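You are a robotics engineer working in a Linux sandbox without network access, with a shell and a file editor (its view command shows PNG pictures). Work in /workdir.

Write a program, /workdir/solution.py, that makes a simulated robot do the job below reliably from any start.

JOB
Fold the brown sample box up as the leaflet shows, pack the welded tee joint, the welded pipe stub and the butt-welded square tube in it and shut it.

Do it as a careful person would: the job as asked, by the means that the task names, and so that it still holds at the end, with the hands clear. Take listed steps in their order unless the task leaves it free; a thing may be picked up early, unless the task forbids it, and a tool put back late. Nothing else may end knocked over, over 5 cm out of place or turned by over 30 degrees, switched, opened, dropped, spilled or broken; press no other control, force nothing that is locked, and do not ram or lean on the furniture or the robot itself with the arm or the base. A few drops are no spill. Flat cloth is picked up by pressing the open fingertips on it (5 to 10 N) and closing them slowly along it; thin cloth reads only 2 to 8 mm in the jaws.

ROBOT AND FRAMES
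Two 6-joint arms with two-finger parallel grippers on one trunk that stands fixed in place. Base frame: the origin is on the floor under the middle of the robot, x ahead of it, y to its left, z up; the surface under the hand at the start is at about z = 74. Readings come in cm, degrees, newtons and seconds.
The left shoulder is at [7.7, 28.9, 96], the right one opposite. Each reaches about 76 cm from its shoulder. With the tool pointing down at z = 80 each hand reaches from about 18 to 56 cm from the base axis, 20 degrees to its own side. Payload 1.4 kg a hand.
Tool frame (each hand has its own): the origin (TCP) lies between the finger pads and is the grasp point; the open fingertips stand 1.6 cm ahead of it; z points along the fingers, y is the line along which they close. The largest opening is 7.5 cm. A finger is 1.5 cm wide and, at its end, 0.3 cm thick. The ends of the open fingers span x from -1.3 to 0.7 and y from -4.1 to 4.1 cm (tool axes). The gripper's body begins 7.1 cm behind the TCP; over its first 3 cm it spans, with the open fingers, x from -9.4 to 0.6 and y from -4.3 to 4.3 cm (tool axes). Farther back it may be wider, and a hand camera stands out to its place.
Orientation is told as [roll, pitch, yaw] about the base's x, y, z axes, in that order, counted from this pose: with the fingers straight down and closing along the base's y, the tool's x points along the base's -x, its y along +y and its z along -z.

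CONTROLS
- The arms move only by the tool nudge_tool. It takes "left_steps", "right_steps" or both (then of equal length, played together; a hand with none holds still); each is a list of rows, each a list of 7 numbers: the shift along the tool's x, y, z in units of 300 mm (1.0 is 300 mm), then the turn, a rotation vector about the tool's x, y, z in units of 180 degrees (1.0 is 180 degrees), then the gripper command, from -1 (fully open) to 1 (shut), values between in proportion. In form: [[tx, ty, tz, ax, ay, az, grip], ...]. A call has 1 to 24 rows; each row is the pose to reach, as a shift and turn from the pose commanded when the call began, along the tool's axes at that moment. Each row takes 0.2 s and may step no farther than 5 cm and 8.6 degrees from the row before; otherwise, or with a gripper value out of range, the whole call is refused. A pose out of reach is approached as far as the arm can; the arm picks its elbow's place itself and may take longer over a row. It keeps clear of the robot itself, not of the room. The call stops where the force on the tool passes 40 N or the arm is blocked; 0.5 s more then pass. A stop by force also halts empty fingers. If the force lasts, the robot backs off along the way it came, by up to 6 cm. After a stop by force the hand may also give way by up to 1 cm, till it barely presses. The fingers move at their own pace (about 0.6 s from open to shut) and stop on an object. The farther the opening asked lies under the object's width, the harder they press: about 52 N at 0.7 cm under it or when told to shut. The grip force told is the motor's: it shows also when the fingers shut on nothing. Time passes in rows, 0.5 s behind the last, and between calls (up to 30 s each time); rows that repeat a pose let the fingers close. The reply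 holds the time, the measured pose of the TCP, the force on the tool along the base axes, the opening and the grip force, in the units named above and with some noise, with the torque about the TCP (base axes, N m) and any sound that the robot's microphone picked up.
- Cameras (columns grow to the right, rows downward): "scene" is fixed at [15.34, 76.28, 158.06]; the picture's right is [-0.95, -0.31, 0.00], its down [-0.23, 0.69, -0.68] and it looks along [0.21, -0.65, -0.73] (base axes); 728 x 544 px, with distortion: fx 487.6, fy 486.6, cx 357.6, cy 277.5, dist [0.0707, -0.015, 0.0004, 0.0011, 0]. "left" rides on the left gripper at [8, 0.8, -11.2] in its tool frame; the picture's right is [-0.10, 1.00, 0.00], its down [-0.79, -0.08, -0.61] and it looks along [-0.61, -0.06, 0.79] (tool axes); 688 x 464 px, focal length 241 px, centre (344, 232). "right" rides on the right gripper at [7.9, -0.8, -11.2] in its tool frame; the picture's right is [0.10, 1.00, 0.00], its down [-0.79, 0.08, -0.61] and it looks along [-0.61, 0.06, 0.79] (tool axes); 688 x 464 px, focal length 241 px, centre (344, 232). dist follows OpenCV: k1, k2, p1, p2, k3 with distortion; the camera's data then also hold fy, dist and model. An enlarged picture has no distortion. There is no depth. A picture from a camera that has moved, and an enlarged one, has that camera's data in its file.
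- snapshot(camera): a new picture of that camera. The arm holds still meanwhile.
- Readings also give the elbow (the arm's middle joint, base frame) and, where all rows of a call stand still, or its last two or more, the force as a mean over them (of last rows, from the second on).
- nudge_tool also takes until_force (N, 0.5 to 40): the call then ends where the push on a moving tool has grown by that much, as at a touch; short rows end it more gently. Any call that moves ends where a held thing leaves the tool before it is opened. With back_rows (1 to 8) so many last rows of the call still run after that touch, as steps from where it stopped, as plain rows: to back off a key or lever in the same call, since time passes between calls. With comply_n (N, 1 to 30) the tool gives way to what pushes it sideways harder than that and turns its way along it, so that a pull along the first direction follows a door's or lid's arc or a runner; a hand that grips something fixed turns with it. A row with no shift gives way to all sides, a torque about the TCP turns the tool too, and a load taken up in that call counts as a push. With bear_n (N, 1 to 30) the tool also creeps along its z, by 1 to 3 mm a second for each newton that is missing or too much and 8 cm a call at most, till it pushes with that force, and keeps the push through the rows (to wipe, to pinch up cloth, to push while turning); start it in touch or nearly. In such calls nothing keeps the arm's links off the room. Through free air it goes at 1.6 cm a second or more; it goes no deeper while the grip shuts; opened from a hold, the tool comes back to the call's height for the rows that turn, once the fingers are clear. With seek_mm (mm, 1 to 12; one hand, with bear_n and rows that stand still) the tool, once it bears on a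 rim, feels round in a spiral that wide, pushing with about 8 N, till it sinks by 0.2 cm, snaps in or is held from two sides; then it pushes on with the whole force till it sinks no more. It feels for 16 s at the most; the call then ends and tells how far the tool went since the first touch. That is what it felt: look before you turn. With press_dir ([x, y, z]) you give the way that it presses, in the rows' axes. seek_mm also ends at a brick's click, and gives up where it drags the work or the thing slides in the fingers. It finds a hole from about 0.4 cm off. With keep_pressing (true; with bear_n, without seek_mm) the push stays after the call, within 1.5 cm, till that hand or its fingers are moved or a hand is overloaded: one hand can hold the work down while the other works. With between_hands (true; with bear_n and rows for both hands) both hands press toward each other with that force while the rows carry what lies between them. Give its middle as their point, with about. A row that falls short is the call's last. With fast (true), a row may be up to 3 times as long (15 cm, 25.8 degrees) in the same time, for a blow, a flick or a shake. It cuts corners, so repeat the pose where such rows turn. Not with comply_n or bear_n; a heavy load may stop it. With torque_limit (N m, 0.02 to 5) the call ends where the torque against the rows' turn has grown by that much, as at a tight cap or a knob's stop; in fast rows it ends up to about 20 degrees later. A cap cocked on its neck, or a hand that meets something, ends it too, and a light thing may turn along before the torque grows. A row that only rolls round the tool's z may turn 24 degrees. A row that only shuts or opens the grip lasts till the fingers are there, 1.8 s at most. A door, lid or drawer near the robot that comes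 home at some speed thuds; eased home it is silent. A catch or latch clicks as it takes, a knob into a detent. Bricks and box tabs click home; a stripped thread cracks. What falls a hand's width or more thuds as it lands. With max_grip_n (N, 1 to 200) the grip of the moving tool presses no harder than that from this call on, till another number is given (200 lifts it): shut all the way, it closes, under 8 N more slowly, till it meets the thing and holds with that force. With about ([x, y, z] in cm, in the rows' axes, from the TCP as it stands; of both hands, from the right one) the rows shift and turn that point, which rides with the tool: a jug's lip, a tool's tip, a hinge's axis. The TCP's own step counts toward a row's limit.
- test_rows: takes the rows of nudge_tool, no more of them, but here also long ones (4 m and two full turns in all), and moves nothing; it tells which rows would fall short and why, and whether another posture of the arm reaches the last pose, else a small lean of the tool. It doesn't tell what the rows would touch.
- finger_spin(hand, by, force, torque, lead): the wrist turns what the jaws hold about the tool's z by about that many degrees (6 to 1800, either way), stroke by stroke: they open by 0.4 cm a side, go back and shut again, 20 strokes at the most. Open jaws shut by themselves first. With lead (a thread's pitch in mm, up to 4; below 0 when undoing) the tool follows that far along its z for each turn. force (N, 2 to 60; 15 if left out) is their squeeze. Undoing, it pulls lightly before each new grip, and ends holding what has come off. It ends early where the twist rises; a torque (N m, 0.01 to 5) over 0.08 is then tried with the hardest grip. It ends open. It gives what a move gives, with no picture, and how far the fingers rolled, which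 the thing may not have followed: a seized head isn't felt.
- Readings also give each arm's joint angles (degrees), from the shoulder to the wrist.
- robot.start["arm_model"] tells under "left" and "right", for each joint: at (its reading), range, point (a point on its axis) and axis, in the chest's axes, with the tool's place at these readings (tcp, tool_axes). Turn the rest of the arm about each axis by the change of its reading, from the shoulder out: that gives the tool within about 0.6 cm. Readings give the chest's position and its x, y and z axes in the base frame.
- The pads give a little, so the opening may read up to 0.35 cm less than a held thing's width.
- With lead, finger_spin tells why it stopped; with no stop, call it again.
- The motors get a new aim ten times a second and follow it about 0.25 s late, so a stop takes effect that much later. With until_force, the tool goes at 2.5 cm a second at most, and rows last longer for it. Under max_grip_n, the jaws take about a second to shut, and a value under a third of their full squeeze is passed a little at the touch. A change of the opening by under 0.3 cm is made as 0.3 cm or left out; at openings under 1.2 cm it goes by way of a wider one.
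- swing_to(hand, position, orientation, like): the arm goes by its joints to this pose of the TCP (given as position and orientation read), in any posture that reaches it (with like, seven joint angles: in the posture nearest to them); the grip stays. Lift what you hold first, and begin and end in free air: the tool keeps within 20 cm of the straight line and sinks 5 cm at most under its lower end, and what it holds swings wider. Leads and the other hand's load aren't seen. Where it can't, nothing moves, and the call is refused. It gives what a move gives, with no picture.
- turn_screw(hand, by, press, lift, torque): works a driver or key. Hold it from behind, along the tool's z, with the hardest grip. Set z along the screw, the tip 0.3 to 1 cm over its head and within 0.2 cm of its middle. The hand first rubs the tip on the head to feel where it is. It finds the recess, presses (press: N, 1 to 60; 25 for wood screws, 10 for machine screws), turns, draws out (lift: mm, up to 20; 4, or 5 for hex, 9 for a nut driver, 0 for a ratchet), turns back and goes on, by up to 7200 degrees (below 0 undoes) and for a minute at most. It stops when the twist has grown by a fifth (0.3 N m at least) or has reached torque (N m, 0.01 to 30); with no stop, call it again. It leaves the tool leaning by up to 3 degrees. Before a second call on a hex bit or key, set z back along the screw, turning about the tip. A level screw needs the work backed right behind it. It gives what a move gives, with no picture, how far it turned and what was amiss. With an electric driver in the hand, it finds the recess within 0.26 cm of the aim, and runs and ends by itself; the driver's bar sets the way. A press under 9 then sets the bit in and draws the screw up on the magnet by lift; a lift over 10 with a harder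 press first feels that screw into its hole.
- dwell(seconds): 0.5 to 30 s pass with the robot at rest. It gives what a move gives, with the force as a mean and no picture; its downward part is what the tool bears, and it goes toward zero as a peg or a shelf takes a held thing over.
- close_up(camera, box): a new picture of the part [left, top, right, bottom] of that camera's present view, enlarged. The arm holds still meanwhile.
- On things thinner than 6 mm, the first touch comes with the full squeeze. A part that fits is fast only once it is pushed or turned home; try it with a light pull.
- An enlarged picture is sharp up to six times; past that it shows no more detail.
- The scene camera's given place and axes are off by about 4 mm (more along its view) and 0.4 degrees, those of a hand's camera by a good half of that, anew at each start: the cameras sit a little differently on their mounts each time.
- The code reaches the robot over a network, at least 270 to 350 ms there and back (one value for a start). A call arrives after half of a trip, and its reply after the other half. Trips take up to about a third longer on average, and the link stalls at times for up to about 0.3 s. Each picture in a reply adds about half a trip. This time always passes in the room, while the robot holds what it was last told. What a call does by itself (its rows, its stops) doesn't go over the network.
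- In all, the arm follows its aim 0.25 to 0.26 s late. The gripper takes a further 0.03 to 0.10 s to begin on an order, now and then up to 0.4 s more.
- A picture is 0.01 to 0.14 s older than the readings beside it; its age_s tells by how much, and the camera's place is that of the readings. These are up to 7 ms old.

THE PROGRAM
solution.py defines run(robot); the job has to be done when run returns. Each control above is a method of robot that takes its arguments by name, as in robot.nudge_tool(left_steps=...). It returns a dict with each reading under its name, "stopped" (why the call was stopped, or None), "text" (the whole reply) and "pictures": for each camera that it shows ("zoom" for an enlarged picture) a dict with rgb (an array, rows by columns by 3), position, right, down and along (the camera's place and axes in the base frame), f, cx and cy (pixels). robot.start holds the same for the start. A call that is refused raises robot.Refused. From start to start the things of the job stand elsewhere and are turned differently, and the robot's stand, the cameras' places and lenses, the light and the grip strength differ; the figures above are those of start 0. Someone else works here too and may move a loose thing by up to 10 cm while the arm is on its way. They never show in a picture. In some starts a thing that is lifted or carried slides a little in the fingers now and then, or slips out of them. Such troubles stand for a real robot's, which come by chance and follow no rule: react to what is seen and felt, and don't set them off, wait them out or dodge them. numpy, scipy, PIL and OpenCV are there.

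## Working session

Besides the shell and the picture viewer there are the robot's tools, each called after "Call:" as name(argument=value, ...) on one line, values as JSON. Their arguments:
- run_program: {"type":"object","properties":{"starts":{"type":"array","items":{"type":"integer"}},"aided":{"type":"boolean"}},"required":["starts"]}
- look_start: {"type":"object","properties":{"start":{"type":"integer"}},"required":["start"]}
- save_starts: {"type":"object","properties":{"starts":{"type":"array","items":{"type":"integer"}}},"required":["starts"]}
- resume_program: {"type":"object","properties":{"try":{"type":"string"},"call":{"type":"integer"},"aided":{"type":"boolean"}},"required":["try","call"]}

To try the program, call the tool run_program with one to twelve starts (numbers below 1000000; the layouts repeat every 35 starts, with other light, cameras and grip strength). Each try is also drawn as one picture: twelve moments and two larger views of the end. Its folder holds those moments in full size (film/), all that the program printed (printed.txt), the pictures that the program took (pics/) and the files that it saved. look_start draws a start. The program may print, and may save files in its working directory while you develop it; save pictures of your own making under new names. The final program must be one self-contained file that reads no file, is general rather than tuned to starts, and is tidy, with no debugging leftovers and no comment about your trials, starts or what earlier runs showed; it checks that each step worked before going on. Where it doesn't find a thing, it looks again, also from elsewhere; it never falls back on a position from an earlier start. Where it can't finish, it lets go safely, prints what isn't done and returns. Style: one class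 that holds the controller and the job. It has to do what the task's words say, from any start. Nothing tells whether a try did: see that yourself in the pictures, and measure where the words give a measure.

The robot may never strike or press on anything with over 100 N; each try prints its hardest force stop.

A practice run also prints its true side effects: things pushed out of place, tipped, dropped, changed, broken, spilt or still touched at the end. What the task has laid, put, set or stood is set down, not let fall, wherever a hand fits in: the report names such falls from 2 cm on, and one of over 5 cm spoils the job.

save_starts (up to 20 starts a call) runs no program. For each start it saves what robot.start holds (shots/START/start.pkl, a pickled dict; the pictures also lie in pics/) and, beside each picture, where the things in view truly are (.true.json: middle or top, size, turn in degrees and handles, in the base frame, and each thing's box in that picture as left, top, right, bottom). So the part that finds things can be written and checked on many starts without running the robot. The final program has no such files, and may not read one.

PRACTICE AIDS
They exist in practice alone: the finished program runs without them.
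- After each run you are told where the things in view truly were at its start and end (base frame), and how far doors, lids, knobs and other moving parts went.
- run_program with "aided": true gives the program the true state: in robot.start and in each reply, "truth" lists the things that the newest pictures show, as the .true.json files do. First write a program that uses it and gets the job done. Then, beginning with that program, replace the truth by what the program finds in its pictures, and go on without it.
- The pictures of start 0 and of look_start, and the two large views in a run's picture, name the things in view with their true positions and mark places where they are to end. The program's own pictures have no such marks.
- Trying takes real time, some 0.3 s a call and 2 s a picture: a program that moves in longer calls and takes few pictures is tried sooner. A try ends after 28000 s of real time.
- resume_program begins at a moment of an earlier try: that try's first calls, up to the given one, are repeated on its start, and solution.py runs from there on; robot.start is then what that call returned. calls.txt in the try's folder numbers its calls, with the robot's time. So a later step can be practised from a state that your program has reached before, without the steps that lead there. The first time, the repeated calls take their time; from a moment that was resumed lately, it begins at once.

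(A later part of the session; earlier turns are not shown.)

```bash
cd /workdir && cat src/a_head.py src/b_arm.py
```

```text
"""Fold a flat mailer box, pack three welded samples in it and shut it.

Lengths are in cm, angles in degrees, forces in N. The box's own axes are u
(from its left side to its right side) and v (from its front towards the lid).
"""
from itertools import product
from types import SimpleNamespace

import cv2
import numpy as np
from scipy.ndimage import gaussian_filter1d, map_coordinates
from scipy.spatial.transform import Rotation

HANDS = ('left', 'right')
OTHER = {'left': 'right', 'right': 'left'}
SIGN = {'left': 1, 'right': -1}
X, Y, Z = np.eye(3)
DOWN = np.diag([-1., 1., -1.])            # tool axes at roll, pitch and yaw 0
TIP = np.array([0, 0, 1.6])               # fingertips in the tool frame
PAD = np.array([-.3, 0, 1.6])             # middle of their ends
OPEN = 7.5
TABLE, CARD = 74., .3
PLAN_CORNER, PLAN_SIZE = (5, -55), (80, 130)               # the part of the bench that is mapped

UPPER_ARM, FOREARM = 26.4, np.hypot(24.5, 6)
JOINT_RANGE = np.array([[-148, 173], [-88, 118], [2, 175], [-88, 88], [2, 178], [-118, 118.]])
PARKED = {'left': (-35, -20, 100, 80, 90, 0), 'right': (0, -20, 100, 80, 90, 0)}
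HULL = np.array([[-.3, 3, 1, 1], [-.3, -3, 1, 1], [0, 3.2, -8.4, 1.4], [0, -3.2, -8.4, 1.4],
                 [-8.3, 3.2, -8, 1.6], [-8.3, -3.2, -8, 1.6], [8.6, 0, -12, 2.4],
                 [-4.4, 0, -16.6, 4.5]])                   # balls (x, y, z, radius) round a hand
JOINT_STIFFNESS = np.array([80, 80, 80, 10, 10, 10.])      # N m per radian


def vec(*values):
    return np.array(values, float)


def unit(v):
    return np.asarray(v, float) / np.linalg.norm(v)


def cos(angle):
    return np.cos(np.radians(angle))


def sin(angle):
    return np.sin(np.radians(angle))


def atan2(y, x):
    return np.degrees(np.arctan2(y, x))


def wrap(angle, period=360):
    return (angle + period / 2) % period - period / 2


def rot(axis, angle=1.):
    """Rotation by the vector axis * angle."""
    return cv2.Rodrigues(np.radians(np.asarray(axis, float) * angle))[0]


def rotvec(R):
    return Rotation.from_matrix(R).as_rotvec(degrees=True)


def tool_axes(z, x):
    """Tool orientation with the fingers along z and the camera towards x."""
    z = unit(z)
    x = unit(x - (x @ z) * z)
    return np.stack([x, np.cross(z, x), z], 1)


def steps(a, b, size):
    """Evenly spaced values after a, up to and with b."""
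    return np.linspace(a, b, int(abs(b - a) / size) + 2)[1:]


def through(*corners, size=8):
    """Tuples that lead from corner to corner, with no value changing by more than `size`."""
    corners = np.array(corners, float)
    return [a + (b - a) * t for a, b in zip(corners, corners[1:])
            for t in steps(0, 1, size / max(size, abs(b - a).max()))]


def blank_panels():
    """The die cut: name -> (parent, point on the crease, outward direction, outline)."""
    def both(half):
        return half + [(-u, v) for u, v in half[::-1]]

    def flip(outline, su, sv=1):
        return [(su * u, sv * v) for u, v in outline]

    side = [(10.15, -8.45), (15.45, -8.45), (15.45, 8.45), (10.15, 8.45)]
    ear = [(10.5, 8.32), (15.3, 8.32), (15.3, 12.3), (14.35, 14.3), (10.5, 14.3)]
    wing = [(9.7, 14.5), (10.7, 14.8), (11.55, 15.4), (12.4, 16.3), (13.25, 17.6),
            (14.2, 19.6), (14.2, 27.9), (9.7, 29.55)]
    panels = {
        'base': (None, (0, 0), (0, 0), both([(10.15, -8.65), (10.15, 8.65)])),
        'front wall': ('base', (0, -8.65), (0, -1), both([(10.2, -14.), (10.2, -8.65)])),
        'wall top': ('front wall', (0, -13.96), (0, -1), both([(9.85, -14.64), (9.85, -13.96)])),
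        'inner wall': ('wall top', (0, -14.64), (0, -1), both([(9.6, -19.8), (9.85, -14.64)])),
        'back wall': ('base', (0, 8.65), (0, 1), both([(10.2, 8.65), (10.2, 14.)])),
        'lid': ('back wall', (0, 13.96), (0, 1), both([(9.7, 13.96), (9.7, 30.28)])),
        'lid flap': ('lid', (0, 30.28), (0, 1), both([(9.15, 30.28), (8.1, 34.8)]))}
    for name, su in (('left', -1), ('right', 1)):
        panels[f'{name} side'] = ('base', (su * 10.15, 0), (su, 0), flip(side, su))
        for end, sv in (('front', -1), ('back', 1)):
            panels[f'{name} {end} ear'] = (f'{name} side', (su * 12.9, sv * 8.32), (0, sv),
                                           flip(ear, su, sv))
        panels[f'{name} lid wing'] = ('lid', (su * 9.7, 23.7), (su, 0), flip(wing, su))
    return panels


PANELS = blank_panels()
NAMES = list(PANELS)
# Flaps that are taken by their edge: their length, and where along the crease that can be done.
FLAPS = {'left side': (5.3, (-5, 0, 5)), 'right side': (5.3, (-5, 0, 5)),
         'left lid wing': (4.5, (-1.5, 1.5)), 'right lid wing': (4.5, (-1.5, 1.5)),
         'lid flap': (4.52, (-3, 0, 3)), 'wall top': (5.84, (3.3,)), 'inner wall': (5.16, ())}

# Layout of the estimated state: each arm's errors (6 joints, foot, camera mount),
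# the scene camera's error, the box (x, y, yaw) and the angle of every crease.
ARM = {'left': np.arange(15), 'right': np.arange(15, 30)}
SCENE = np.arange(30, 36)
BOX = np.arange(36, 39)
CREASE = {name: 39 + i for i, name in enumerate(NAMES[1:])}
STATES = 39 + len(CREASE)


class Trouble(Exception):
    """A step did not work and cannot be made good."""


class BoxPacker:
    """The controller and the job."""

    def __init__(self, robot):
        self.robot = robot
        self.reply = start = robot.start
        self.command = {h: self.reading(h) for h in HANDS}
        self.jaws = {h: OPEN for h in HANDS}
        self.scene = {**start['pictures']['scene'], 'name': 'scene'}
        self.mount = {}
        for h in HANDS:
            p, R = self.command[h]
            picture = start['pictures'][h]
            self.mount[h] = (R.T @ (picture['position'] - p), R.T @ self.camera_axes(picture))
        self.state = np.zeros(STATES)
        spread = np.full(STATES, .2)
        for h in HANDS:
            spread[ARM[h]] = [.7, .7, .7, 4, 2.5, 2.5, 1.8, .8, .8, .2, .2, .2, .25, .25, .25]
        spread[SCENE] = [.4, .4, .4, .35, .35, .35]
        self.covariance = np.diag(spread ** 2)
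        self.leaflet, self.bench_edge, self.bench_end, self.parts = (57, 0, -15), 31, -38, []
        self.borders = [self.border(name) for name in NAMES]
        self.edges = self.edge_samples()
        self.carried_by = np.array([[self.hangs_on(a, b) for b in CREASE] for a in NAMES])

    # ------------------------------------------------------------------ kinematics

    @staticmethod
    def joints_for(hand, p, R):
        """Joint angles for tool poses, and how much reach is to spare."""
        s = SIGN[hand]
        x, y, z = np.moveaxis(p - R @ vec(4.4, 0, 16.63) - vec(6, 30 * s, 96), -1, 0)
        azimuth = atan2(y, x)
        ahead = cos(azimuth)[..., None] * R[..., 0, :] + sin(azimuth)[..., None] * R[..., 1, :]
        aside = cos(azimuth)[..., None] * R[..., 1, :] - sin(azimuth)[..., None] * R[..., 0, :]
        pitch = atan2(ahead[..., 2], -R[..., 2, 2])
        sideways = atan2(aside[..., 2], np.hypot(ahead[..., 2], R[..., 2, 2]))
        out, up = np.hypot(x, y) - 2 - 7.4 * sin(pitch), z + 7.4 * cos(pitch)
        span = np.hypot(out, up)
        bend = np.degrees(np.arccos(np.clip(
            (span ** 2 - UPPER_ARM ** 2 - FOREARM ** 2) / (2 * UPPER_ARM * FOREARM), -1, 1)))
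        shoulder = atan2(out, up) - atan2(FOREARM * sin(bend), UPPER_ARM + FOREARM * cos(bend))
        elbow = bend + atan2(6, 24.5)
        raised = cos(pitch) * R[..., 2, 0] - sin(pitch) * ahead[..., 0]
        roll = atan2(-cos(sideways) * aside[..., 0] - sin(sideways) * raised,
                     -cos(pitch) * ahead[..., 0] - sin(pitch) * R[..., 2, 0])
        q = np.stack([-s * azimuth, shoulder, elbow, 180 - pitch - shoulder - elbow,
                      90 + s * sideways, s * roll], -1)
        return q, UPPER_ARM + FOREARM - span

    @staticmethod
    def pose_for(hand, q):
        """Tool position and axes at these joint angles, with the joints' axes and places."""
        s = SIGN[hand]
        heading = rot(Z, -s * q[0])
        foot = vec(6, 30 * s, 96)
        shoulder = foot + 2 * heading[:, 0]
        elbow = shoulder + heading @ rot(Y, q[1]) @ (UPPER_ARM * Z)
        knuckle = elbow + heading @ rot(Y, q[1] + q[2] - 90) @ vec(24.5, 0, 6)
        link = heading @ rot(Y, q[1] + q[2] + q[3] - 180)
        wrist = knuckle - 7.4 * link[:, 2]
        R = link @ rot(X, s * (q[4] - 90)) @ rot(Z, s * q[5]) @ DOWN
        axes = np.array([-s * Z, *[heading[:, 1]] * 3, s * link[:, 0], -s * R[:, 2]])
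        places = np.array([foot, shoulder, elbow, knuckle, wrist, wrist])
        return wrist + 4.4 * R[:, 0] + 16.63 * R[:, 2], R, axes, places

    def reading(self, hand):
        angles = self.reply[f'{hand}_orientation']
        return (np.array(self.reply[f'{hand}_position']),
                Rotation.from_euler('xyz', angles, degrees=True).as_matrix() @ DOWN)

    def truly(self, hand, p, R, state=None):
        """Where the tool really is when it reads p and R."""
        errors = (self.state if state is None else state)[ARM[hand]]
        p, R, axes, places = self.pose_for(hand, self.joints_for(hand, p, R)[0] + errors[:6])
        return p + errors[6:9], R, axes, places + errors[6:9]

    def tool(self, hand):
        return self.truly(hand, *self.reading(hand))[:2]

    def point(self, hand, at=TIP):
        p, R = self.tool(hand)
        return p + R @ at

    def width(self, hand):
        return self.reply[f'{hand}_gripper_width']

    def aim(self, hand, point, R, at=TIP, push=None):
        """The command that puts the tool's point `at` on `point`, pushing with force `push`."""
        errors = self.state[ARM[hand]]
        q, spare = self.joints_for(hand, point - R @ at - errors[6:9], R)
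        if spare < 0:
            raise Trouble(f'the {hand} hand cannot reach {point.round()}')
        if push is not None:
            _, _, axes, places = self.pose_for(hand, q)
            torques = np.cross(axes, (point - errors[6:9] - places) / 100) @ push
            lead = np.degrees(torques / JOINT_STIFFNESS)
            offset = np.linalg.norm(self.pose_for(hand, q + lead)[0] - self.pose_for(hand, q)[0])
            q = q + lead * min(1, 11 / max(offset, 1))
        return self.pose_for(hand, q - errors[:6])[:2]

    def freedom(self, hand, p, R):
        """How far (degrees) a command is from the nearest joint limit."""
        q, spare = self.joints_for(hand, p, R)
        return min((q - JOINT_RANGE[:, 0]).min(), (JOINT_RANGE[:, 1] - q).min(), 8 * spare)

    def ease(self, hand, points, R):
        """Room (degrees; a cm counts four) that the arm has with its fingertips at these poses."""
        errors = self.state[ARM[hand]]
        p = points - R @ PAD
        q, spare = self.joints_for(hand, p - errors[6:9], R)
        q = q - errors[:6]
        joints = np.minimum(q - JOINT_RANGE[:, 0], JOINT_RANGE[:, 1] - q).min(-1)
        balls = p[..., None, :] + HULL[:, :3] @ np.swapaxes(R, -1, -2)
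        room = self.clearance(balls) - HULL[:, 3]
        bench = balls[..., 2:, 2] - HULL[2:, 3] - TABLE
        footing = np.where(points[..., 2] < TABLE + .5, points[..., 0] - self.bench_edge - 1, 9)
        return np.min([joints, 8 * spare, 4 * room.min(-1), 4 * bench.min(-1), 4 * footing], 0)

    def clearance(self, points):
        """Distance from the robot's own platform, the leaflet and the wall."""
        x, y, z = np.moveaxis(points, -1, 0)
        platform = np.hypot(np.maximum(x - 15, 0), np.maximum(abs(z - 89) - 3, 0))
        foot, slope, right_end = self.leaflet
        leaflet = np.maximum(foot + slope * y + .25 * (z - TABLE) - x, right_end - y)
        return np.min([platform, leaflet, y - self.bench_end], 0)

    def body(self, hand, p, R, width):
        """Balls (x, y, z, radius) that cover the hand, then the arm."""
        balls = [(x, side * (width / 2 + (1.6 - z) * .12), z, r) for side in (-1, 1)
                 for z, xs, r in ((1., (-.3,), .5), (-.2, (-1.2, 0), .6),
                                  (-1.6, (-2.3, -1.2, -.1), .75), (-3.1, (-3.4, -1.8, -.2), .9),
                                  (-4.7, (-4.7, -2.5, -.3), 1.05),
                                  (-6.3, (-8.3, -6.3, -4.3, -2.3, -.3), 1.2)) for x in xs]
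        balls += [(x, y, -8.6, 1.5) for x in (-8, -4.4, -.8) for y in (-3, 0, 3)]
        balls += [(-4.4, 0, z, 3.3) for z in (-11, -14, -17)] + [(-8.8, 0, -11, 2)]
        balls += [(x, 0, -12, .9) for x in (0, 2, 4, 6)] + [(8.6, 0, -12, 2.4)]
        balls = np.array(balls)
        p, R, axes, (_, shoulder, elbow, knuckle, wrist, _) = self.truly(hand, p, R)
        balls[:, :3] = balls[:, :3] @ R.T + p
        out = SIGN[hand] * axes[4]
        arm = [(*(wrist + 6 * out), 3.6), (*(.6 * knuckle + .4 * wrist + 4 * out), 3.4)]
        arm += [(*(elbow + (knuckle - elbow) * t), 4.) for t in (1, .8, .6, .4, .2)]
        arm += [(*(shoulder + (elbow - shoulder) * t), 4.5) for t in (1, .8, .55, .3)]
        return np.vstack([balls, arm])

    @staticmethod
    def gap(a, b):
        return (np.linalg.norm(a[:, None, :3] - b[None, :, :3], axis=2)
                - a[:, None, 3] - b[None, :, 3]).min()

    # ------------------------------------------------------------------ motion

    def call(self, name, **arguments):
        reply = getattr(self.robot, name)(**arguments)
        if 'left_position' in reply:
            self.reply = reply
        return reply

    def rows(self, hand, way, step, turn):
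        """Cut a way of (position, axes[, opening]) commands into short rows."""
        rows = []
        (p0, R0), w0 = self.command[hand], self.jaws[hand]
        for p, R, *opening in way:
            w = opening[0] if opening else w0
            spin = rotvec(R0.T @ R)
            n = max(1, int(np.ceil(max(np.linalg.norm(p - p0) / step,
                                       np.linalg.norm(spin) / turn) - 1e-6)))
            rows += [(p0 + (p - p0) * t, R0 @ rot(spin, t), w0 + (w - w0) * t)
                     for t in np.arange(1, n + 1) / n]
            p0, R0, w0 = p, R, w
        return rows

    def move(self, ways, step=3., turn=7., hold=0, **options):
        """Play one way for each hand named. Returns why it was stopped, or None."""
        rows = {h: self.rows(h, way, step, turn) for h, way in ways.items()}
        n = max(map(len, rows.values())) + hold
        rows = {h: r + r[-1:] * (n - len(r)) for h, r in rows.items()}
        for first in range(0, n, 24):
            arguments = dict(options)
            for h in rows:
                p0, R0 = self.command[h]
                arguments[f'{h}_steps'] = [
                    [*(R0.T @ (p - p0) / 30).tolist(), *(rotvec(R0.T @ R) / 180).tolist(),
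                     float(np.clip(1 - 2 * w / OPEN, -1, 1))]
                    for p, R, w in rows[h][first:first + 24]]
            reply = self.call('nudge_tool', **arguments)
            for h in rows:
                *self.command[h], self.jaws[h] = rows[h][first:first + 24][-1]
            stopped = reply['stopped'] or ('out of reach' if 'out of reach' in reply['text'] else None)
            if stopped:
                rest = {h: [self.command[h]] for h in HANDS}
                self.command = {h: self.reading(h) for h in HANDS}
                if 'held thing left' not in stopped:
                    return stopped
                row = first + int(stopped.split('row ')[1].split()[0]) - 1
                rest.update({h: r[row:] for h, r in rows.items()})
                return self.move(rest, max(step, 3), max(turn, 7), **options)
        return None

    def set_jaws(self, hand, width, hold=3, **options):
        return self.move({hand: [(*self.command[hand], width)]}, hold=hold, **options)

    def by_joints(self, hand, start, goal):
        """Commands from one pose to another with all joints moving evenly."""
        a, b = self.joints_for(hand, *start)[0], self.joints_for(hand, *goal)[0]
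        return [self.pose_for(hand, a + (b - a) * t)[:2]
                for t in steps(0, 1, 7 / max(1, abs((b - a) * [1.4, 1, 1, 1, 1, 1]).max()))]

    def park(self, hand):
        goal = self.pose_for(hand, PARKED[hand])[:2]
        if np.linalg.norm(self.command[hand][0] - goal[0]) > 3:
            self.travel(hand, goal, OPEN)

    def travel(self, hand, goal, width=None):
        """Rise above the box, cross over and come down on the command `goal`."""
        height = max(self.corners()[:, 2].max() + 2.5, TABLE + 6)

        def lifted(p, R):
            low = (lambda b: (b[:, 2] - b[:, 3]).min())(self.body(hand, p, R, OPEN))
            return p + Z * max(0, height - low), R

        start, over = lifted(*self.command[hand]), lifted(*goal)
        width = self.jaws[hand] if width is None else width
        way = [start] + [(*lifted(*pose), width) for pose in self.by_joints(hand, start, over)]
        if self.move({hand: way + [goal]}, step=4.5, turn=8.4, hold=1):
            raise Trouble(f'the {hand} arm was stopped on its way')

    def settle(self, hand, goal):
        """Take out what the soft joints leave between the command and the reading."""
        p, R = self.reading(hand)
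        command = self.command[hand]
        self.move({hand: [(command[0] + goal[0] - p, goal[1] @ R.T @ command[1])]}, hold=1)
```

```bash
cd /workdir && cat src/c_see.py src/d_find.py
```

```text
    # ------------------------------------------------------------------ model of the box

    @staticmethod
    def border(name):
        """Corners, sides and outward normals of a panel's outline."""
        corners = np.array(PANELS[name][3], float)
        sides = np.roll(corners, -1, 0) - corners
        normals = sides[:, ::-1] * [1, -1] / np.linalg.norm(sides, axis=1)[:, None]
        return corners, sides, normals * np.sign(((corners - corners.mean(0)) * normals).sum())

    def within(self, panel, uv):
        corners, _, normals = self.borders[panel]
        return (uv @ normals.T < (corners * normals).sum(1)).all(-1)

    @staticmethod
    def hangs_on(name, ancestor):
        while name not in (None, ancestor):
            name = PANELS[name][0]
        return name is not None

    def edge_samples(self):
        """Rows (panel, u, v, outward u, outward v) along all cut edges."""
        samples = []
        for i, name in enumerate(NAMES):
            joined = [j for j, other in enumerate(NAMES)
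                      if PANELS[other][0] == name or PANELS[name][0] == other]
            for corner, side, normal in zip(*self.borders[i]):
                n = max(1, int(np.linalg.norm(side) / .6))
                for uv in corner + side * ((np.arange(n) + .5) / n)[:, None]:
                    if any(self.within(j, uv + .15 * normal) for j in joined):
                        continue
                    if name == 'inner wall' and normal[1] < -.9 and 3.9 < abs(uv[0]) < 7.3:
                        uv = uv + .25 * normal
                    samples.append((i, *uv, *normal))
        samples += [(0, s * u, -8 - .2 * t, 0, t)
                    for s in (-1, 1) for t in (-1, 1) for u in np.linspace(4.2, 7, 5)]
        return np.array(samples)

    def frames(self, state=None):
        """For each panel, the rotation and shift from the flat blank to the base frame."""
        state = self.state if state is None else state
        x, y, yaw = state[BOX]
        turns, shifts = [rot(Z, yaw)], [vec(x, y, TABLE + CARD / 2)]
        for name in NAMES[1:]:
            parent, crease, (du, dv), _ = PANELS[name]
            R, t = turns[NAMES.index(parent)], shifts[NAMES.index(parent)]
            fold, crease = rot((dv, -du, 0), state[CREASE[name]]), vec(*crease, 0)
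            turns.append(R @ fold)
            shifts.append(R @ (crease - fold @ crease) + t)
        return np.array(turns), np.array(shifts)

    def on(self, name, u, v, w=0.):
        """Base-frame place of the blank's point (u, v), w over the panel's middle plane."""
        turns, shifts = self.frames()
        return turns[NAMES.index(name)] @ vec(u, v, w) + shifts[NAMES.index(name)]

    def corners(self, state=None):
        return np.vstack([corners @ R[:, :2].T + t
                          for (corners, _, _), R, t in zip(self.borders, *self.frames(state))])

    def angle(self, name):
        return self.state[CREASE[name]]

    def expect(self, index, spread, value=None):
        """Forget what was known of some states, after the hands have moved them."""
        index = np.atleast_1d(index)
        self.covariance[index, :] = self.covariance[:, index] = 0
        self.covariance[index, index] = np.square(spread)
        if value is not None:
            self.state[index] = value

    def moved(self, by, creases=None):
        """The box may have slid so far, and these creases stand at about (angle, spread)."""
        self.covariance[BOX, BOX] += np.square([by, by, 3 * by])
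        for name, (angle, spread) in (creases or {}).items():
            self.expect(CREASE[name], spread, angle)

    def crossings(self, frames, eye, points):
        """For each panel, how far along eye -> point (1 at the point) the ray meets it."""
        found = np.full((len(NAMES), len(points)), np.inf)
        for i, (R, t) in enumerate(zip(*frames)):
            start, along = (eye - t) @ R, (points - eye) @ R
            s = -start[2] / np.where(abs(along[:, 2]) < 1e-9, 1e-9, along[:, 2])
            met = (s > 0) & self.within(i, start[:2] + along[:, :2] * s[:, None])
            found[i, met] = s[met]
        return found

    # ------------------------------------------------------------------ cameras

    @staticmethod
    def camera_axes(picture):
        return np.stack([picture['right'], picture['down'], picture['along']], 1)

    def camera(self, view, state=None):
        """The view with its camera's true place; 'twists' tells how each state moves that."""
        state = self.state if state is None else state
        name, twists = view['name'], np.zeros((STATES, 6))
        if name == 'scene':
            eye = view['position'] + state[SCENE[:3]]
            axes = rot(state[SCENE[3:]]) @ self.camera_axes(view)
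            twists[SCENE] = self.free_twists(np.eye(3), eye)
        else:
            offset, mount = self.mount[name]
            R = Rotation.from_matrix(self.camera_axes(view) @ mount.T).as_matrix()
            p, R, joints, places = self.truly(name, view['position'] - R @ offset, R, state)
            errors = state[ARM[name]]
            eye, axes = p + R @ (offset + errors[9:12]), R @ rot(errors[12:]) @ mount
            twists[ARM[name]] = np.vstack([self.twist(joints, places), np.eye(3, 6),
                                           self.free_twists(R.T, eye)])
            view = {**view, 'tool': (p, R)}
        return {**view, 'eye': eye, 'axes': axes, 'twists': twists}

    @staticmethod
    def twist(axis, through):
        """Velocity at the origin and spin of a turn by one degree."""
        return np.radians(np.concatenate([np.cross(through, axis), axis], -1))

    def free_twists(self, axes, centre):
        return np.vstack([np.c_[axes, np.zeros((3, 3))], self.twist(axes, centre)])

    @staticmethod
    def project(cam, points):
        local = (points - cam['eye']) @ cam['axes']
        x, y = local[..., 0] / local[..., 2], local[..., 1] / local[..., 2]
        if 'dist' in cam:
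            k1, k2, p1, p2, k3 = cam['dist']
            r2 = x * x + y * y
            gain = 1 + r2 * (k1 + r2 * (k2 + r2 * k3))
            x, y = (x * gain + 2 * p1 * x * y + p2 * (r2 + 2 * x * x),
                    y * gain + 2 * p2 * x * y + p1 * (r2 + 2 * y * y))
        return np.stack([cam['f'] * x + cam['cx'], cam.get('fy', cam['f']) * y + cam['cy']], -1)

    @staticmethod
    def rays(cam, pixels):
        xy = (pixels - vec(cam['cx'], cam['cy'])) / vec(cam['f'], cam.get('fy', cam['f']))
        if 'dist' in cam:
            xy = cv2.undistortPoints(xy.reshape(-1, 1, 2), np.eye(3),
                                     vec(*cam['dist'])).reshape(xy.shape)
        return xy @ cam['axes'][:, :2].T + cam['axes'][:, 2]

    def ground(self, cam, pixels, z=TABLE):
        rays = self.rays(cam, pixels)
        return cam['eye'] + rays * (z - cam['eye'][2]) / np.minimum(rays[..., 2:], -1e-3)

    @staticmethod
    def sample(image, pixels):
        return map_coordinates(image, [pixels[..., 1] - .5, pixels[..., 0] - .5],
                               order=1, mode='nearest')

    def clear_of_arms(self, cam):
        """Mask of the pixels that the robot's arms do not hide."""
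        mask = np.ones(cam['rgb'].shape[:2], np.uint8)
        for hand in HANDS:
            balls = self.body(hand, *self.reading(hand), self.width(hand))
            local = (balls[:, :3] - cam['eye']) @ cam['axes']
            ahead = local[:, 2] > np.maximum(2 * balls[:, 3], .5 * np.linalg.norm(local, axis=1))
            radii = cam['f'] * balls[ahead, 3] / local[ahead, 2]
            for pixel, radius in zip(self.project(cam, balls[ahead, :3]), radii):
                cv2.circle(mask, (int(pixel[0]), int(pixel[1])), int(radius), 0, -1)
        return mask

    def view(self, name, picture):
        """A picture with 'light' (log of red) and 'tone' (0 on card, -1 on the blue bench)."""
        view = {**picture, 'name': name, 'position': np.array(picture['position'])}
        view['clear'] = self.clear_of_arms(self.camera(view))
        rgb = cv2.GaussianBlur(picture['rgb'].astype(np.float32), (0, 0), .7) + 4
        warmth = cv2.GaussianBlur(np.log(rgb[..., 0] / rgb[..., 2]), (0, 0), .8)
        pixels = np.stack(np.meshgrid(np.arange(2., rgb.shape[1], 4),
                                      np.arange(2., rgb.shape[0], 4)), -1)
        spots = self.ground(self.camera(view), pixels)
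        bench = ((abs(spots[..., 0] - 45) < 30) & (abs(spots[..., 1] - 15) < 55)
                 & (rgb[2::4, 2::4].mean(2) > 55) & (view['clear'][2::4, 2::4] > 0))
        counts = np.histogram(warmth[2::4, 2::4][bench], 200, (-.7, 1.3))[0]
        counts = gaussian_filter1d(counts.astype(float), 3) + 1
        pairs = counts[94:164] * gaussian_filter1d(counts, 4)[30:100]
        card = .245 + np.argmax(pairs) / 100
        return {**view, 'light': np.log(rgb[..., 0]), 'tone': (warmth - card) / .64}

    def snapshot(self, name):
        return self.view(name, self.call('snapshot', camera=name)['pictures'][name])

    def close_up(self, points, margin=15):
        """The scene camera's enlarged picture of what lies round these points."""
        pixels = self.project(self.camera(self.scene), points)
        size = self.scene['rgb'].shape[1::-1]
        box = np.clip([pixels.min(0) - margin, pixels.max(0) + margin], 0, size)
        reply = self.call('close_up', camera='scene', box=box.astype(int).ravel().tolist())
        return self.view('scene', reply['pictures']['zoom'])

    # ------------------------------------------------------------------ fitting the model

    def placed(self, frames, edges, eye):
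        """Edge samples on the face turned to the eye: points, outward and face normals."""
        turns, shifts = (part[edges[:, 0].astype(int)] for part in frames)
        points = np.einsum('nij,nj->ni', turns[:, :, :2], edges[:, 1:3]) + shifts
        faces = turns[:, :, 2] * np.sign(((eye - points) * turns[:, :, 2]).sum(1))[:, None]
        return points + faces * CARD / 2, np.einsum('nij,nj->ni', turns[:, :, :2], edges[:, 3:]), faces

    def visible_edges(self, cam, frames, edges):
        """The samples in sight: rows, pixels, image normals, edge widths, and if card is behind."""
        points, outward, faces = self.placed(frames, edges, cam['eye'])
        depth = (points - cam['eye']) @ cam['axes'][:, 2]
        edges, points, outward, faces, depth = (
            a[depth > 4] for a in (edges, points, outward, faces, depth))
        pixels = self.project(cam, points)
        along = self.project(cam, points + .1 * np.cross(faces, outward)) - pixels
        normals = along[:, ::-1] * [1, -1] / np.linalg.norm(along, axis=1)[:, None]
        out = 10 * ((self.project(cam, points + .1 * outward) - pixels) * normals).sum(1)
        normals *= np.sign(out)[:, None]
        nearer = self.crossings(frames, cam['eye'], points - .1 * outward)
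        nearer[edges[:, 0].astype(int), np.arange(len(edges))] = np.inf
        keep = ((pixels > 4).all(1) & (pixels < vec(*cam['light'].shape[::-1]) - 4).all(1)
                & (abs(out) > 1.2) & ~(nearer < 1 - .25 / depth).any(0)
                & (self.sample(cam['clear'], pixels) > 0))
        edges, pixels, normals = edges[keep], pixels[keep], normals[keep]
        thick = np.maximum(3, CARD * cam['f'] / depth[keep]) + 1
        if not len(edges):
            return edges, pixels, normals, thick, np.zeros(0, bool)
        beyond = cam['eye'] + self.rays(cam, pixels + normals * (thick[:, None] + 1))
        return edges, pixels, normals, thick, np.isfinite(self.crossings(frames, cam['eye'], beyond)).any(0)

    def evidence(self, cam, pixels, normals, thick, on_card, offsets, sure):
        """How much the picture looks like a cut edge at these offsets along the normals."""
        def line(image, shift):
            reach = offsets + np.reshape(shift, (-1, 1))
            return self.sample(cam[image], pixels[:, None] + normals[:, None] * reach[..., None])

        drop = line('light', -.75) - line('light', .75)
        card, beyond = line('tone', -3) > -.3, line('tone', thick)
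        bright = line('light', thick) - line('light', -3) > -.55
        free = card & ((beyond < -.75) | (sure & bright & (beyond < -.3)))
        outline = free * (np.maximum(drop, 0) + .3 * (line('tone', -1) - line('tone', 1)))
        overlap = (card & (beyond > -.3) & sure) * np.maximum(drop, -.6 * drop)
        return np.where(on_card[:, None], overlap, outline)

    def slopes(self, cam, frames, edges, points, normals):
        """How the samples move along their image normals with each state and with the camera."""
        local = (points - cam['eye']) @ cam['axes']
        pull = np.c_[normals, -(normals * local[:, :2]).sum(1) / local[:, 2]]
        pull = cam['f'] / local[:, 2:] * pull @ cam['axes'].T
        wrench = np.c_[pull, np.cross(points, pull)]
        turns, shifts = frames
        slopes = -wrench @ cam['twists'].T
        slopes[:, BOX] = wrench @ self.free_twists(np.eye(3), shifts[0])[[0, 1, 5]].T
        hinges = np.array([self.twist(R @ vec(dv, -du, 0), R @ vec(*crease, 0) + t)
                           for R, t, (_, crease, (du, dv), _) in zip(turns, shifts, PANELS.values())])
        slopes[:, BOX[-1] + 1:] = wrench @ hinges[1:].T * self.carried_by[edges[:, 0].astype(int)]
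        return np.c_[slopes, -wrench @ self.free_twists(np.eye(3), cam['eye']).T]

    def fit(self, view, state, covariance, samples):
        """Pull the model's edges onto the picture's. Returns state, covariance, matches, tries."""
        shake = np.square([.05, .05, .05, .15, .15, .15]) * (.1 if view['name'] == 'scene' else 1)
        prior = np.diag(np.r_[np.zeros(STATES), shake])
        prior[:STATES, :STATES] = covariance
        stiffness, known = np.linalg.inv(prior), prior
        mean = guess = np.r_[state, np.zeros(6)]

        def model():
            cam = self.camera(view, guess)
            cam.update(eye=cam['eye'] + guess[-6:-3], axes=rot(guess[-3:]) @ cam['axes'])
            return cam, self.frames(guess)

        for doubt in (1, .5, .25, .1, .03, .01, 0, 0):
            cam, frames = model()
            edges, pixels, normals, thick, on_card = self.visible_edges(cam, frames, samples)
            if len(edges) < 6:
                return state, covariance, 0, 0
            J = self.slopes(cam, frames, edges, self.placed(frames, edges, cam['eye'])[0], normals)
            reach = np.minimum(2 + 2.5 * np.sqrt((J @ (known + doubt ** 2 * prior) * J).sum(1)), 45)
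            offsets = reach[:, None] * np.linspace(-1, 1, int(np.clip(3 * reach.max(), 11, 91)))
            score = self.evidence(cam, pixels, normals, thick, on_card, offsets, reach[:, None] < 8)
            near = np.minimum(score, .3 + .2 * score) * (1 - .5 * (offsets / reach[:, None]) ** 2)
            found = offsets[np.arange(len(edges)), np.argmax(near, 1)]
            offsets = found[:, None] + np.linspace(-1, 1, 9)
            score = self.evidence(cam, pixels, normals, thick, on_card, offsets, reach[:, None] < 8)
            peak = np.maximum(score - .8 * score.max(1)[:, None], 1e-9)
            targets = pixels + normals * ((offsets * peak).sum(1) / peak.sum(1))[:, None]
            trust = (score.max(1) > .05) * np.clip(score.max(1) / .2, 0, 1) * np.where(on_card, .5, 1)
            for narrowing in (2, 4, 6):
                points = self.placed(frames, edges, cam['eye'])[0]
                miss = ((self.project(cam, points) - targets) * normals).sum(1)
                J = self.slopes(cam, frames, edges, points, normals)
                scale = np.maximum(.8, reach / narrowing)
                weight = trust / (1 + (miss / scale) ** 2) ** 2 / (2 * scale) ** 2
                known = np.linalg.inv(stiffness + J.T @ (J * weight[:, None]))
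                guess = guess - known @ (J.T @ (weight * miss) + stiffness @ (guess - mean))
                cam, frames = model()
        matches = int(((trust > 0) & (abs(miss) < 1.3)).sum())
        return guess[:STATES], known[:STATES, :STATES], matches, len(edges)

    def outline(self, cam, frames, shrink=1):
        """Mask of the pixels that the model's card covers."""
        mask = np.zeros(cam['light'][::shrink, ::shrink].shape, np.uint8)
        for (corners, _, _), R, t in zip(self.borders, *frames):
            ring = corners @ R[:, :2].T + t
            ring = (ring[:, None] + (np.roll(ring, -1, 0) - ring)[:, None]
                    * np.arange(0, 1, .1)[:, None]).reshape(-1, 3)
            ring = ring[(ring - cam['eye']) @ cam['axes'][:, 2] > 2]
            if len(ring) > 2:
                pixels = (self.project(cam, ring) - .5) / shrink
                cv2.fillPoly(mask, [np.round(16 * pixels).astype(np.int32)], 1, shift=4)
        return mask

    def agreement(self, cam, frames):
        """The share of the bands just inside and outside the outline that look as they should."""
        mask = self.outline(cam, frames)
        inner = cv2.erode(mask, np.ones((5, 5))) - cv2.erode(mask, np.ones((13, 13)))
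        outer = cv2.dilate(mask, np.ones((17, 17))) - cv2.dilate(mask, np.ones((9, 9)))
        card = (cam['tone'] > -.2) & (cam['light'] > 4.3) & (cam['clear'] > 0)
        bench = (cam['tone'] < -.8) & (cam['clear'] > 0)
        right = card[inner > 0].sum() + bench[outer > 0].sum()
        return right / (1 + right + bench[inner > 0].sum() + card[outer > 0].sum())

    # ------------------------------------------------------------------ looking

    def find_fingertips(self, view):
        """Correct the hand camera's mount by where the fingertips show in its picture."""
        hand = view['name']
        depth = np.linspace(.15, 2, 8)
        ridge = np.c_[.45 + 0 * depth, .3 + .23 * depth, 1.6 - depth]
        end = np.c_[np.linspace(.3, -.8, 8), np.zeros(8), np.full(8, 1.6)]
        cap = np.c_[np.full(4, .5), np.linspace(.05, .25, 4), np.full(4, 1.55)]
        shifts = np.stack(np.meshgrid(*[np.arange(-13, 13.1, .5)] * 2), -1).reshape(-1, 2)
        for side in (-1, 1):
            cam = self.camera(view)
            p, R = cam['tool']
            lines = [p + (line + Y * self.width(hand) / 2) * [1, side, 1] @ R.T
                     for line in (ridge, end, cap)]
            lines = [self.project(cam, line) for line in lines]
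            middle = np.vstack(lines[:2]).mean(0)
            normals = [unit((line[-1] - line[0])[::-1] * [1, -1]) for line in lines]
            normals = np.vstack([[n * np.sign(n @ (line.mean(0) - middle))] * len(line)
                                 for n, line in zip(normals, lines)])
            pixels = np.vstack(lines) + shifts[:, None]
            contrast = (self.sample(cam['light'], pixels + normals)
                        - self.sample(cam['light'], pixels - normals))
            best = np.argmax(np.minimum(contrast, .3 + .3 * contrast).sum(1))
            if np.percentile(contrast[best], 20) < .12:
                continue
            tips = np.tile(p + R @ vec(.5, side * self.width(hand) / 2, 1.6), (2, 1))
            slopes = self.slopes(cam, self.frames(), np.zeros((2, 5)), tips, np.eye(2))
            J = np.zeros((2, STATES))
            J[:, ARM[hand][9:]] = slopes[:, ARM[hand][9:]]
            gain = self.covariance @ J.T @ np.linalg.inv(J @ self.covariance @ J.T + .5 * np.eye(2))
            self.state = self.state + gain @ shifts[best]
            self.covariance = self.covariance - gain @ J @ self.covariance

    def top_view(self, cam, image, z=TABLE):
        """The image laid on the bench, one pixel to a cm, with PLAN_CORNER at index (0, 0)."""
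        x, y = np.meshgrid(*map(np.arange, PLAN_SIZE), indexing='ij')
        points = np.stack([x, y, 0 * x], -1) + vec(*PLAN_CORNER, z)
        local = (points - cam['eye']) @ cam['axes']
        pixels = self.project(cam, points)
        seen = ((local[..., 2] > .5 * np.linalg.norm(local, axis=-1)) & (pixels > 0).all(-1)
                & (pixels < image.shape[::-1]).all(-1))
        return seen * self.sample(image, np.nan_to_num(pixels))

    def silhouette(self, cam, yaw):
        """The bench that the box would hide from a camera, as a plan centred on the box."""
        state, eye, shape = self.state.copy(), cam['eye'], np.zeros((81, 81), np.uint8)
        state[BOX[2]] = yaw
        for (corners, _, _), R, t in zip(self.borders, *self.frames(state)):
            ring = corners @ R[:, :2].T + t
            ring = eye + (ring - eye) * (eye[2] - TABLE) / np.maximum(eye[2] - ring[:, 2:], 4)
            cv2.fillPoly(shape, [np.int32(16 * (ring[:, 1::-1] - state[BOX][1::-1] + 40))], 1, shift=4)
        return np.float32(1.5 * shape - .5 * cv2.dilate(shape, np.ones((7, 7))))

    def search(self, views, turn):
        """Try the box's shape at every place on the bench, turned by up to `turn` either way."""
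        cams, votes = [self.camera(view) for view in views], []
        for cam in cams:
            card = (abs(cam['tone']) < .15) & (cam['light'] > 4.4)
            plan = self.top_view(cam, (card - 2. * (cam['tone'] < -.8)) * cam['clear'])
            votes.append(cv2.copyMakeBorder(np.float32(plan), *[40] * 4, cv2.BORDER_CONSTANT))
        best = (-np.inf,)
        for yaw in self.state[BOX[2]] + np.arange(-turn, turn, 3):
            scores = sum(cv2.matchTemplate(plan, self.silhouette(cam, yaw), cv2.TM_CCORR)
                         for cam, plan in zip(cams, votes))
            _, score, _, (j, i) = cv2.minMaxLoc(scores)
            best = max(best, (score, i + PLAN_CORNER[0], j + PLAN_CORNER[1], yaw))
        self.expect(BOX, [1.5, 1.5, 4], best[1:])

    def absorb(self, view, samples):
        """Fit the model to a picture, and keep the result if the picture bears it out."""
        state, covariance, matches, tries = self.fit(view, self.state, self.covariance, samples)
        good = matches >= max(6, .5 * tries)
        if good:
            self.state, self.covariance = state, covariance
        return matches * good

    def find_blank(self, views):
        self.search(views, 180)
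        return sum(self.absorb(view, self.edges) > 40 for view in views) >= 2

    def support(self, cams, state, samples):
        """How well the pictures show these edges where the state puts them."""
        frames, total = self.frames(state), 0
        for cam in cams:
            _, pixels, normals, thick, on_card = self.visible_edges(cam, frames, samples)
            if len(pixels):
                score = self.evidence(cam, pixels, normals, thick, on_card, np.arange(-2, 2.1, .5)[None], True)
                total += (np.minimum(score.max(1) / .2, 1) - np.where(on_card, .25, .4)).sum()
        return total

    def scan(self, cams, name, samples):
        """Try a crease at all the angles that it may have, and take the one that shows best."""
        index = CREASE[name]
        expected, spread = self.state[index], np.sqrt(self.covariance[index, index])
        angles = np.arange(max(-6, expected - 3 * spread), min(150, expected + 3 * spread), 2)
        scores = [self.support(cams, self.bent({name: a}), samples) for a in angles]
        scores = gaussian_filter1d(np.array(scores, float), .8) - 1.5 * ((angles - expected) / spread) ** 2
        self.expect(index, 3, angles[np.argmax(scores)])

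    def track(self, views):
        """Bring the model up to date: first the box's place, then each crease that was moved."""
        doubtful = np.diag(self.covariance)[BOX[-1] + 1:] > 3.5 ** 2

        def loose():
            return (self.carried_by & doubtful).any(1)[self.edges[:, 0].astype(int)]

        unknown = loose()
        matches = [self.absorb(view, self.edges[~unknown]) for view in views]
        cams = [self.camera(view) for view in views]
        for i in np.flatnonzero(doubtful):
            doubtful[i] = False
            own = self.carried_by[self.edges[:, 0].astype(int), i] & ~loose()
            self.scan(cams, NAMES[i + 1], self.edges[own])
        for view in views:
            self.absorb(view, self.edges[unknown])
        return matches

    def look(self, hand):
        """See where the box and its flaps are, and where the hand is beside them."""
        self.covariance[ARM[hand][:9], ARM[hand][:9]] += np.square([.05] * 3 + [.2] * 3 + [.08] * 3)
        views = [self.close_up(self.corners()), self.snapshot(hand)]
        before = self.state.copy(), self.covariance.copy()
        if sum(self.track(views)) < 50:
            self.state, self.covariance = before
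            views = [self.snapshot('scene'), views[1]]
            self.search(views, 45)
            if sum(self.track(views)) < 50:
                raise Trouble('the box is not seen')
```

```bash
cd /workdir && cat src/e_fold.py src/f_plan.py
```

```text
    # ------------------------------------------------------------------ folding one flap

    def flap(self, name, offset, camera):
        """A flap seen from a place along its crease; the hand's camera is on side `camera`."""
        parent, (u, v), (du, dv), _ = PANELS[name]
        turns, shifts = self.frames()
        R, t = turns[NAMES.index(parent)], shifts[NAMES.index(parent)]
        out, up = R @ vec(du, dv, 0), R[:, 2]
        back = camera * np.cross(out, up)

        def way(angle):
            return out * cos(angle) + up * sin(angle)

        def axes(angle, lean=0):
            return tool_axes(-way(angle) * cos(lean) - back * sin(lean), back)

        def pad(width):
            """End of the outer pad (width > 0) or the inner one (width < 0)."""
            return TIP + Y * np.sign(axes(90)[:, 1] @ out) * width / 2 - .3 * X

        return SimpleNamespace(name=name, hinge=R @ vec(u, v, 0) + t + offset * back, out=out, up=up,
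                               length=FLAPS.get(name, [0])[0], back=back, way=way, axes=axes, pad=pad)

    def touch_down(self, hand, point, R, at, push, load_at=None):
        """Come down gently on a surface and bear on it."""
        self.move({hand: [self.aim(hand, point - .4 * Z, R, at)]}, step=.5, hold=1)
        load_at = at if load_at is None else load_at
        landed = self.point(hand, load_at)
        self.move({hand: [self.aim(hand, landed, R, load_at, -push * Z)]}, step=1, hold=1)

    def straddle(self, hand, flap, angle, inset, push):
        """Bear on the card `inset` behind a crease, with the other finger beyond the flap's edge."""
        outside = flap.length * cos(angle) + .65
        width, R = min(OPEN, outside + inset), flap.axes(86)
        start = flap.hinge + outside * flap.out - CARD / 2 * Z
        above = self.aim(hand, start + (1.5 + flap.length * sin(angle)) * Z, R, flap.pad(width))
        near = self.aim(hand, start + 1.3 * Z, R, flap.pad(width))
        self.move({hand: [(*above, width), above, near]}, step=1.5, hold=1)
        self.settle(hand, near)
        self.touch_down(hand, start, R, flap.pad(width), push, flap.pad(-width * .6))
        return width, self.point(hand, flap.pad(-width))

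    def break_crease(self, hand, flap, angle, inset, roll=34, push=22):
        """Bend a low flap up: one finger bears down behind the crease, the other lifts the edge."""
        width, pivot = self.straddle(hand, flap, angle, inset, push)
        reach, force = flap.length * cos(angle), -Z * push - 5 * flap.out
        self.move({hand: [(*self.aim(hand, pivot + .2 * w * flap.out, flap.axes(86), flap.pad(-.6 * w), force), w)
                          for w in (width, reach - .1)]}, hold=5, max_grip_n=12.5)
        width = self.width(hand)
        self.note('closed', hand)
        pivot = self.point(hand, flap.pad(-width))
        way = [(*self.aim(hand, pivot, flap.axes(90 + a), flap.pad(-width + a / 130),
                          force * np.interp(a, [14, 40], [1, .7])), reach - .5)
               for a in np.linspace(-4, roll, 8)]
        way.append(self.aim(hand, pivot, flap.axes(90 + roll), flap.pad(-width), force / 2))
        self.move({hand: way}, turn=8)
        self.note('rolled', hand)
        pivot, width = self.point(hand, flap.pad(-self.width(hand))), min(OPEN, width + 1)
        self.move({hand: [(*self.aim(hand, pivot, flap.axes(90 + roll / 2), flap.pad(-width), -2 * Z), width),
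                          self.aim(hand, pivot + 6 * Z, flap.axes(90), flap.pad(-width))]}, max_grip_n=200)

    def grab(self, hand, flap, angle, push=18):
        """Shut the jaws on a half-raised flap, which stands it up. Returns how deep it is held."""
        width, pivot = self.straddle(hand, flap, angle, .6, push)
        R, along, across = flap.axes(87), flap.way(87), flap.way(-3)

        def edge(a):
            return flap.hinge + flap.length * flap.way(a) + CARD / 2 * flap.way(a - 90)

        lap = edge(angle)[2] - TABLE
        contact = min(CARD + lap * np.tan(np.radians(87 - angle)), flap.length)
        flex = pivot - (edge(angle) - lap * along + across * (.65 - width))
        way = [(*self.command[hand], width)]
        for w in np.r_[steps(width - .65, contact, .4), steps(contact, .6, .3), 0]:
            a = max(angle, 87 - atan2(max(w - CARD, 0), lap))
            share = np.interp(a, [30, 65], [1, .3])
            pad = edge(a) - lap * along - across * w + share * flex
            way.append((*self.aim(hand, pad, R, flap.pad(-w), -Z * push * share), w))
        self.move({hand: way}, hold=3, max_grip_n=200)
        self.note('grabbed', hand, lap)
        return lap

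    def swing(self, hand, flap, lap, angles):
        """Turn a flap that is held `lap` deep about its crease."""
        self.move({hand: [self.aim(hand, flap.hinge + (flap.length - lap) * flap.way(a),
                                   flap.axes(a), flap.pad(0), -3 * Z) for a in angles]}, turn=5, hold=1)

    def press_over(self, hand, flap, angle, goal, roll=30, push=20):
        """Over-fold a raised flap: one finger holds the card down, the other closes over the flap."""
        width, pivot = self.straddle(hand, flap, angle, flap.length + .4, push)
        shut = (width - flap.length * cos(angle) - .65) * sin(goal) / sin(goal - roll) + .1
        way = [(-3, width)] + [(a, width - a / roll) for a in steps(0, roll, 4)]
        way += [(roll, w) for w in steps(width - 1, shut, .4)] + [(roll, shut)] * 3
        way = [(*self.aim(hand, pivot, flap.axes(90 + a), flap.pad(-w + a / 130),
                          -push * Z - flap.out * np.interp(w, [shut, 3, 5], [2, 4, 1])), w) for a, w in way]
        self.move({hand: way}, turn=4, max_grip_n=25)
        self.note('over', hand)
        self.move({hand: [(*self.aim(hand, pivot + rise * Z, flap.axes(90 + a), flap.pad(-w), -force * Z), w)
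                          for a, w, rise, force in ((roll, width - 1.5, 0, push * .6), (0, width - 1, 0, 2),
                                                    (0, width - 1, flap.length + 2, 0))]},
                  step=1.5, max_grip_n=200)

    def let_go(self, hand, width=3., back=5.):
        self.set_jaws(hand, width, hold=2)
        p, R = self.tool(hand)
        self.move({hand: [self.aim(hand, p - back * R[:, 2], R, 0 * TIP)]})

    # ------------------------------------------------------------------ holding the work down

    def hold_down(self, hand, spot, R, push=10):
        """Bear on the card with shut fingers, and stay there."""
        at = TIP + X * (.3 if R[2, 0] < 0 else -.9)
        self.travel(hand, self.aim(hand, spot + 2 * Z, R, at), 0)
        self.touch_down(hand, spot, R, at, push)

    def lift_off(self, hand, up=6):
        p, R = self.tool(hand)
        self.move({hand: [self.aim(hand, p, R, 0 * TIP), self.aim(hand, p + up * Z, R, 0 * TIP)]}, step=2)

    # ------------------------------------------------------------------ pinching and turning

    def bent(self, angles):
        """The state with some creases at other angles."""
        state = self.state.copy()
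        state[[CREASE[name] for name in angles]] = list(angles.values())
        return state

    @staticmethod
    def grip(name, uv, out, camera, lean=0):
        """A pinch on a panel at uv, from direction `out`, given in the blank's own axes."""
        out = vec(*out, 0)
        back = camera * np.cross(out, Z)
        return NAMES.index(name), vec(*uv, 0), tool_axes(-out * cos(lean) - back * sin(lean), back)

    def edge_grip(self, place, lap, lean=0):
        """The pinch on a flap's edge, `lap` deep."""
        name, offset, camera = place
        _, crease, out, _ = PANELS[name]
        spot = vec(*crease) + (FLAPS[name][0] - lap) * vec(*out) + offset * camera * vec(out[1], -out[0])
        return self.grip(name, spot, out, camera, lean)

    def slope(self, place):
        """How steeply a flap's edge stands over its crease."""
        flap = self.flap(*place)
        rise = self.gripped(self.edge_grip(place, 0))[0] - flap.hinge
        return atan2(rise[2], np.sign(rise @ flap.out) * np.linalg.norm(rise[:2]))

    def holds_card(self, hand):
        return .12 < self.width(hand) < .9

    def gripped(self, grip, state=None):
        """Place of the fingertips and tool axes for a pinch."""
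        panel, spot, axes = grip
        turns, shifts = self.frames(state)
        return turns[panel] @ spot + shifts[panel], turns[panel] @ axes

    def pinch(self, hand, grip, angles, width=4.):
        """Come down over a standing panel and shut the fingers, bringing creases to `angles`."""
        def ends():
            return self.gripped(grip)[0], *self.gripped(grip, self.bent(angles))

        here, there, R = ends()
        self.travel(hand, self.aim(hand, here - 5.5 * R[:, 2], R, PAD), width)
        self.look(hand)
        here, there, R = ends()
        self.move({hand: [self.aim(hand, here - back * R[:, 2], R, PAD) for back in (3.5, 0)]}, step=1.5, hold=1)
        self.move({hand: [(*self.aim(hand, here + (there - here) * t, R, PAD), width * (1 - t))
                          for t in steps(0, 1, .2)]}, hold=3)
        self.note('pinched', hand)

    def carry(self, hand, grip, states, push=1.5):
        """Take the box through these states by a pinched panel, bearing down on the bench."""
        self.move({hand: [self.aim(hand, *self.gripped(grip, state), PAD, -push * Z)
                          for state in states]}, turn=6, hold=1)

    # ------------------------------------------------------------------ choosing how and where

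    def displaced(self, places, points, axes=None):
        """Points (and tool axes) that ride with the box, if it stood at each of `places`."""
        x, y, yaw = self.state[BOX]
        turns = Rotation.from_euler('z', places[:, 2:] - yaw, degrees=True).as_matrix()
        points = (points - vec(x, y, 0)) @ np.swapaxes(turns, 1, 2) + places[:, None] * [1, 1, 0]
        return points if axes is None else (points, turns[:, None] @ axes)

    def free_places(self):
        """Places (x, y, yaw) to which the box can be slid without meeting anything."""
        here = self.state[BOX]
        places = np.stack(np.meshgrid(np.arange(30, 51, 1.5), np.arange(-2, 29, 3),
                                      np.arange(-28, 36, 7)), -1).reshape(-1, 3)
        places[:, 2] = here[2] + wrap(places[:, 2] - here[2], 180)
        rim = self.placed(self.frames(), self.edges[::3], 200 * Z)[0]

        def room(places):
            points = self.displaced(places, rim)
            rooms = [self.clearance(points).min(1), points[..., 0].mean(1) - self.bench_edge - 4]
            rooms += [np.linalg.norm(points[..., :2] - part.centre, axis=-1).min(1) - part.radius
                      for part in self.parts]
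            return np.array(rooms)

        needed = np.minimum(room(here[None]) - .2, 1.5)
        free = [(room(here + (places - here) * t) >= needed).all(0) for t in (.25, .5, .75, 1)]
        return places[np.all(free, 0)]

    def rate(self, option, places):
        """Score of a way of doing a step, for each place of the box."""
        points, axes = (np.array(part) for part in zip(*option.poses))
        ease = self.ease(option.hand, *self.displaced(places, points, axes)).min(1)
        return np.interp(ease, [-200, 8, 16], [-200, 8, 9]) - option.cost

    def best(self, role):
        return max(role(), key=lambda option: self.rate(option, self.state[BOX][None])[0])

    def choose(self, *roles):
        """For each role, the best of the ways it lists; the box is slid to where all go well."""
        for _ in range(3 if max(map(self.angle, ('left side', 'right side'))) > 45 else 0):
            here = self.state[BOX]
            places = np.vstack([here, self.free_places()])
            effort = np.linalg.norm((places - here) * [1, 1, .3], axis=1)
            scores = np.min([np.max([self.rate(option, places) for option in role()], 0)
                             for role in roles], 0)
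            best = np.argmax(scores - 3 * (effort > 0) - .15 * effort)
            self.note('choose', None, scores[0], scores[best], places[best])
            if best == 0:
                break
            self.slide_box(places[best])
        chosen = [self.best(role) for role in roles]
        for option in chosen: self.note('chose', None, option.hand, str(option.tag), self.rate(option, self.state[BOX][None])[0])
        for hand in set(HANDS) - {chosen[0].hand}:
            self.park(hand)
        return chosen

    def slide_box(self, goal):
        """Pinch a raised side and slide the box to the place `goal`."""
        options = []
        for name, su in (('left side', -1), ('right side', 1)):
            if self.angle(name) < 45:
                continue
            for hand, v, camera, lean, angle in product(HANDS, (-3, 0, 3), (-1, 1), (-20, 0, 20), (88,)):
                grip = self.grip(name, (su * 13.3, v), (su, 0), camera, lean)
                state = self.bent({name: angle})
                point, R = self.gripped(grip, state)
                options.append(SimpleNamespace(hand=hand, grip=grip, state=state, angles={name: angle},
                                               poses=[(point, R), (point + 6 * Z, R)],
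                                               cost=abs(lean) / 20 + abs(v) / 10))
        here = self.state[BOX]
        for share in (1, .6, .3):
            places = here + np.linspace(0, share, 12)[:, None] * (goal - here)
            best = max(options, key=lambda option: self.rate(option, places).min())
            if self.rate(best, places).min() > 1:
                break
        self.park(OTHER[best.hand])
        self.pinch(best.hand, best.grip, best.angles)
        places = np.linspace(self.state[BOX], places[-1], 12)
        states = np.tile(self.bent(best.angles), (len(places), 1))
        states[:, BOX] = places
        self.carry(best.hand, best.grip, states, push=0)
        self.let_go(best.hand, 4.5)
        self.state[BOX] = places[-1]
        self.moved(1)
        self.look(best.hand)
```

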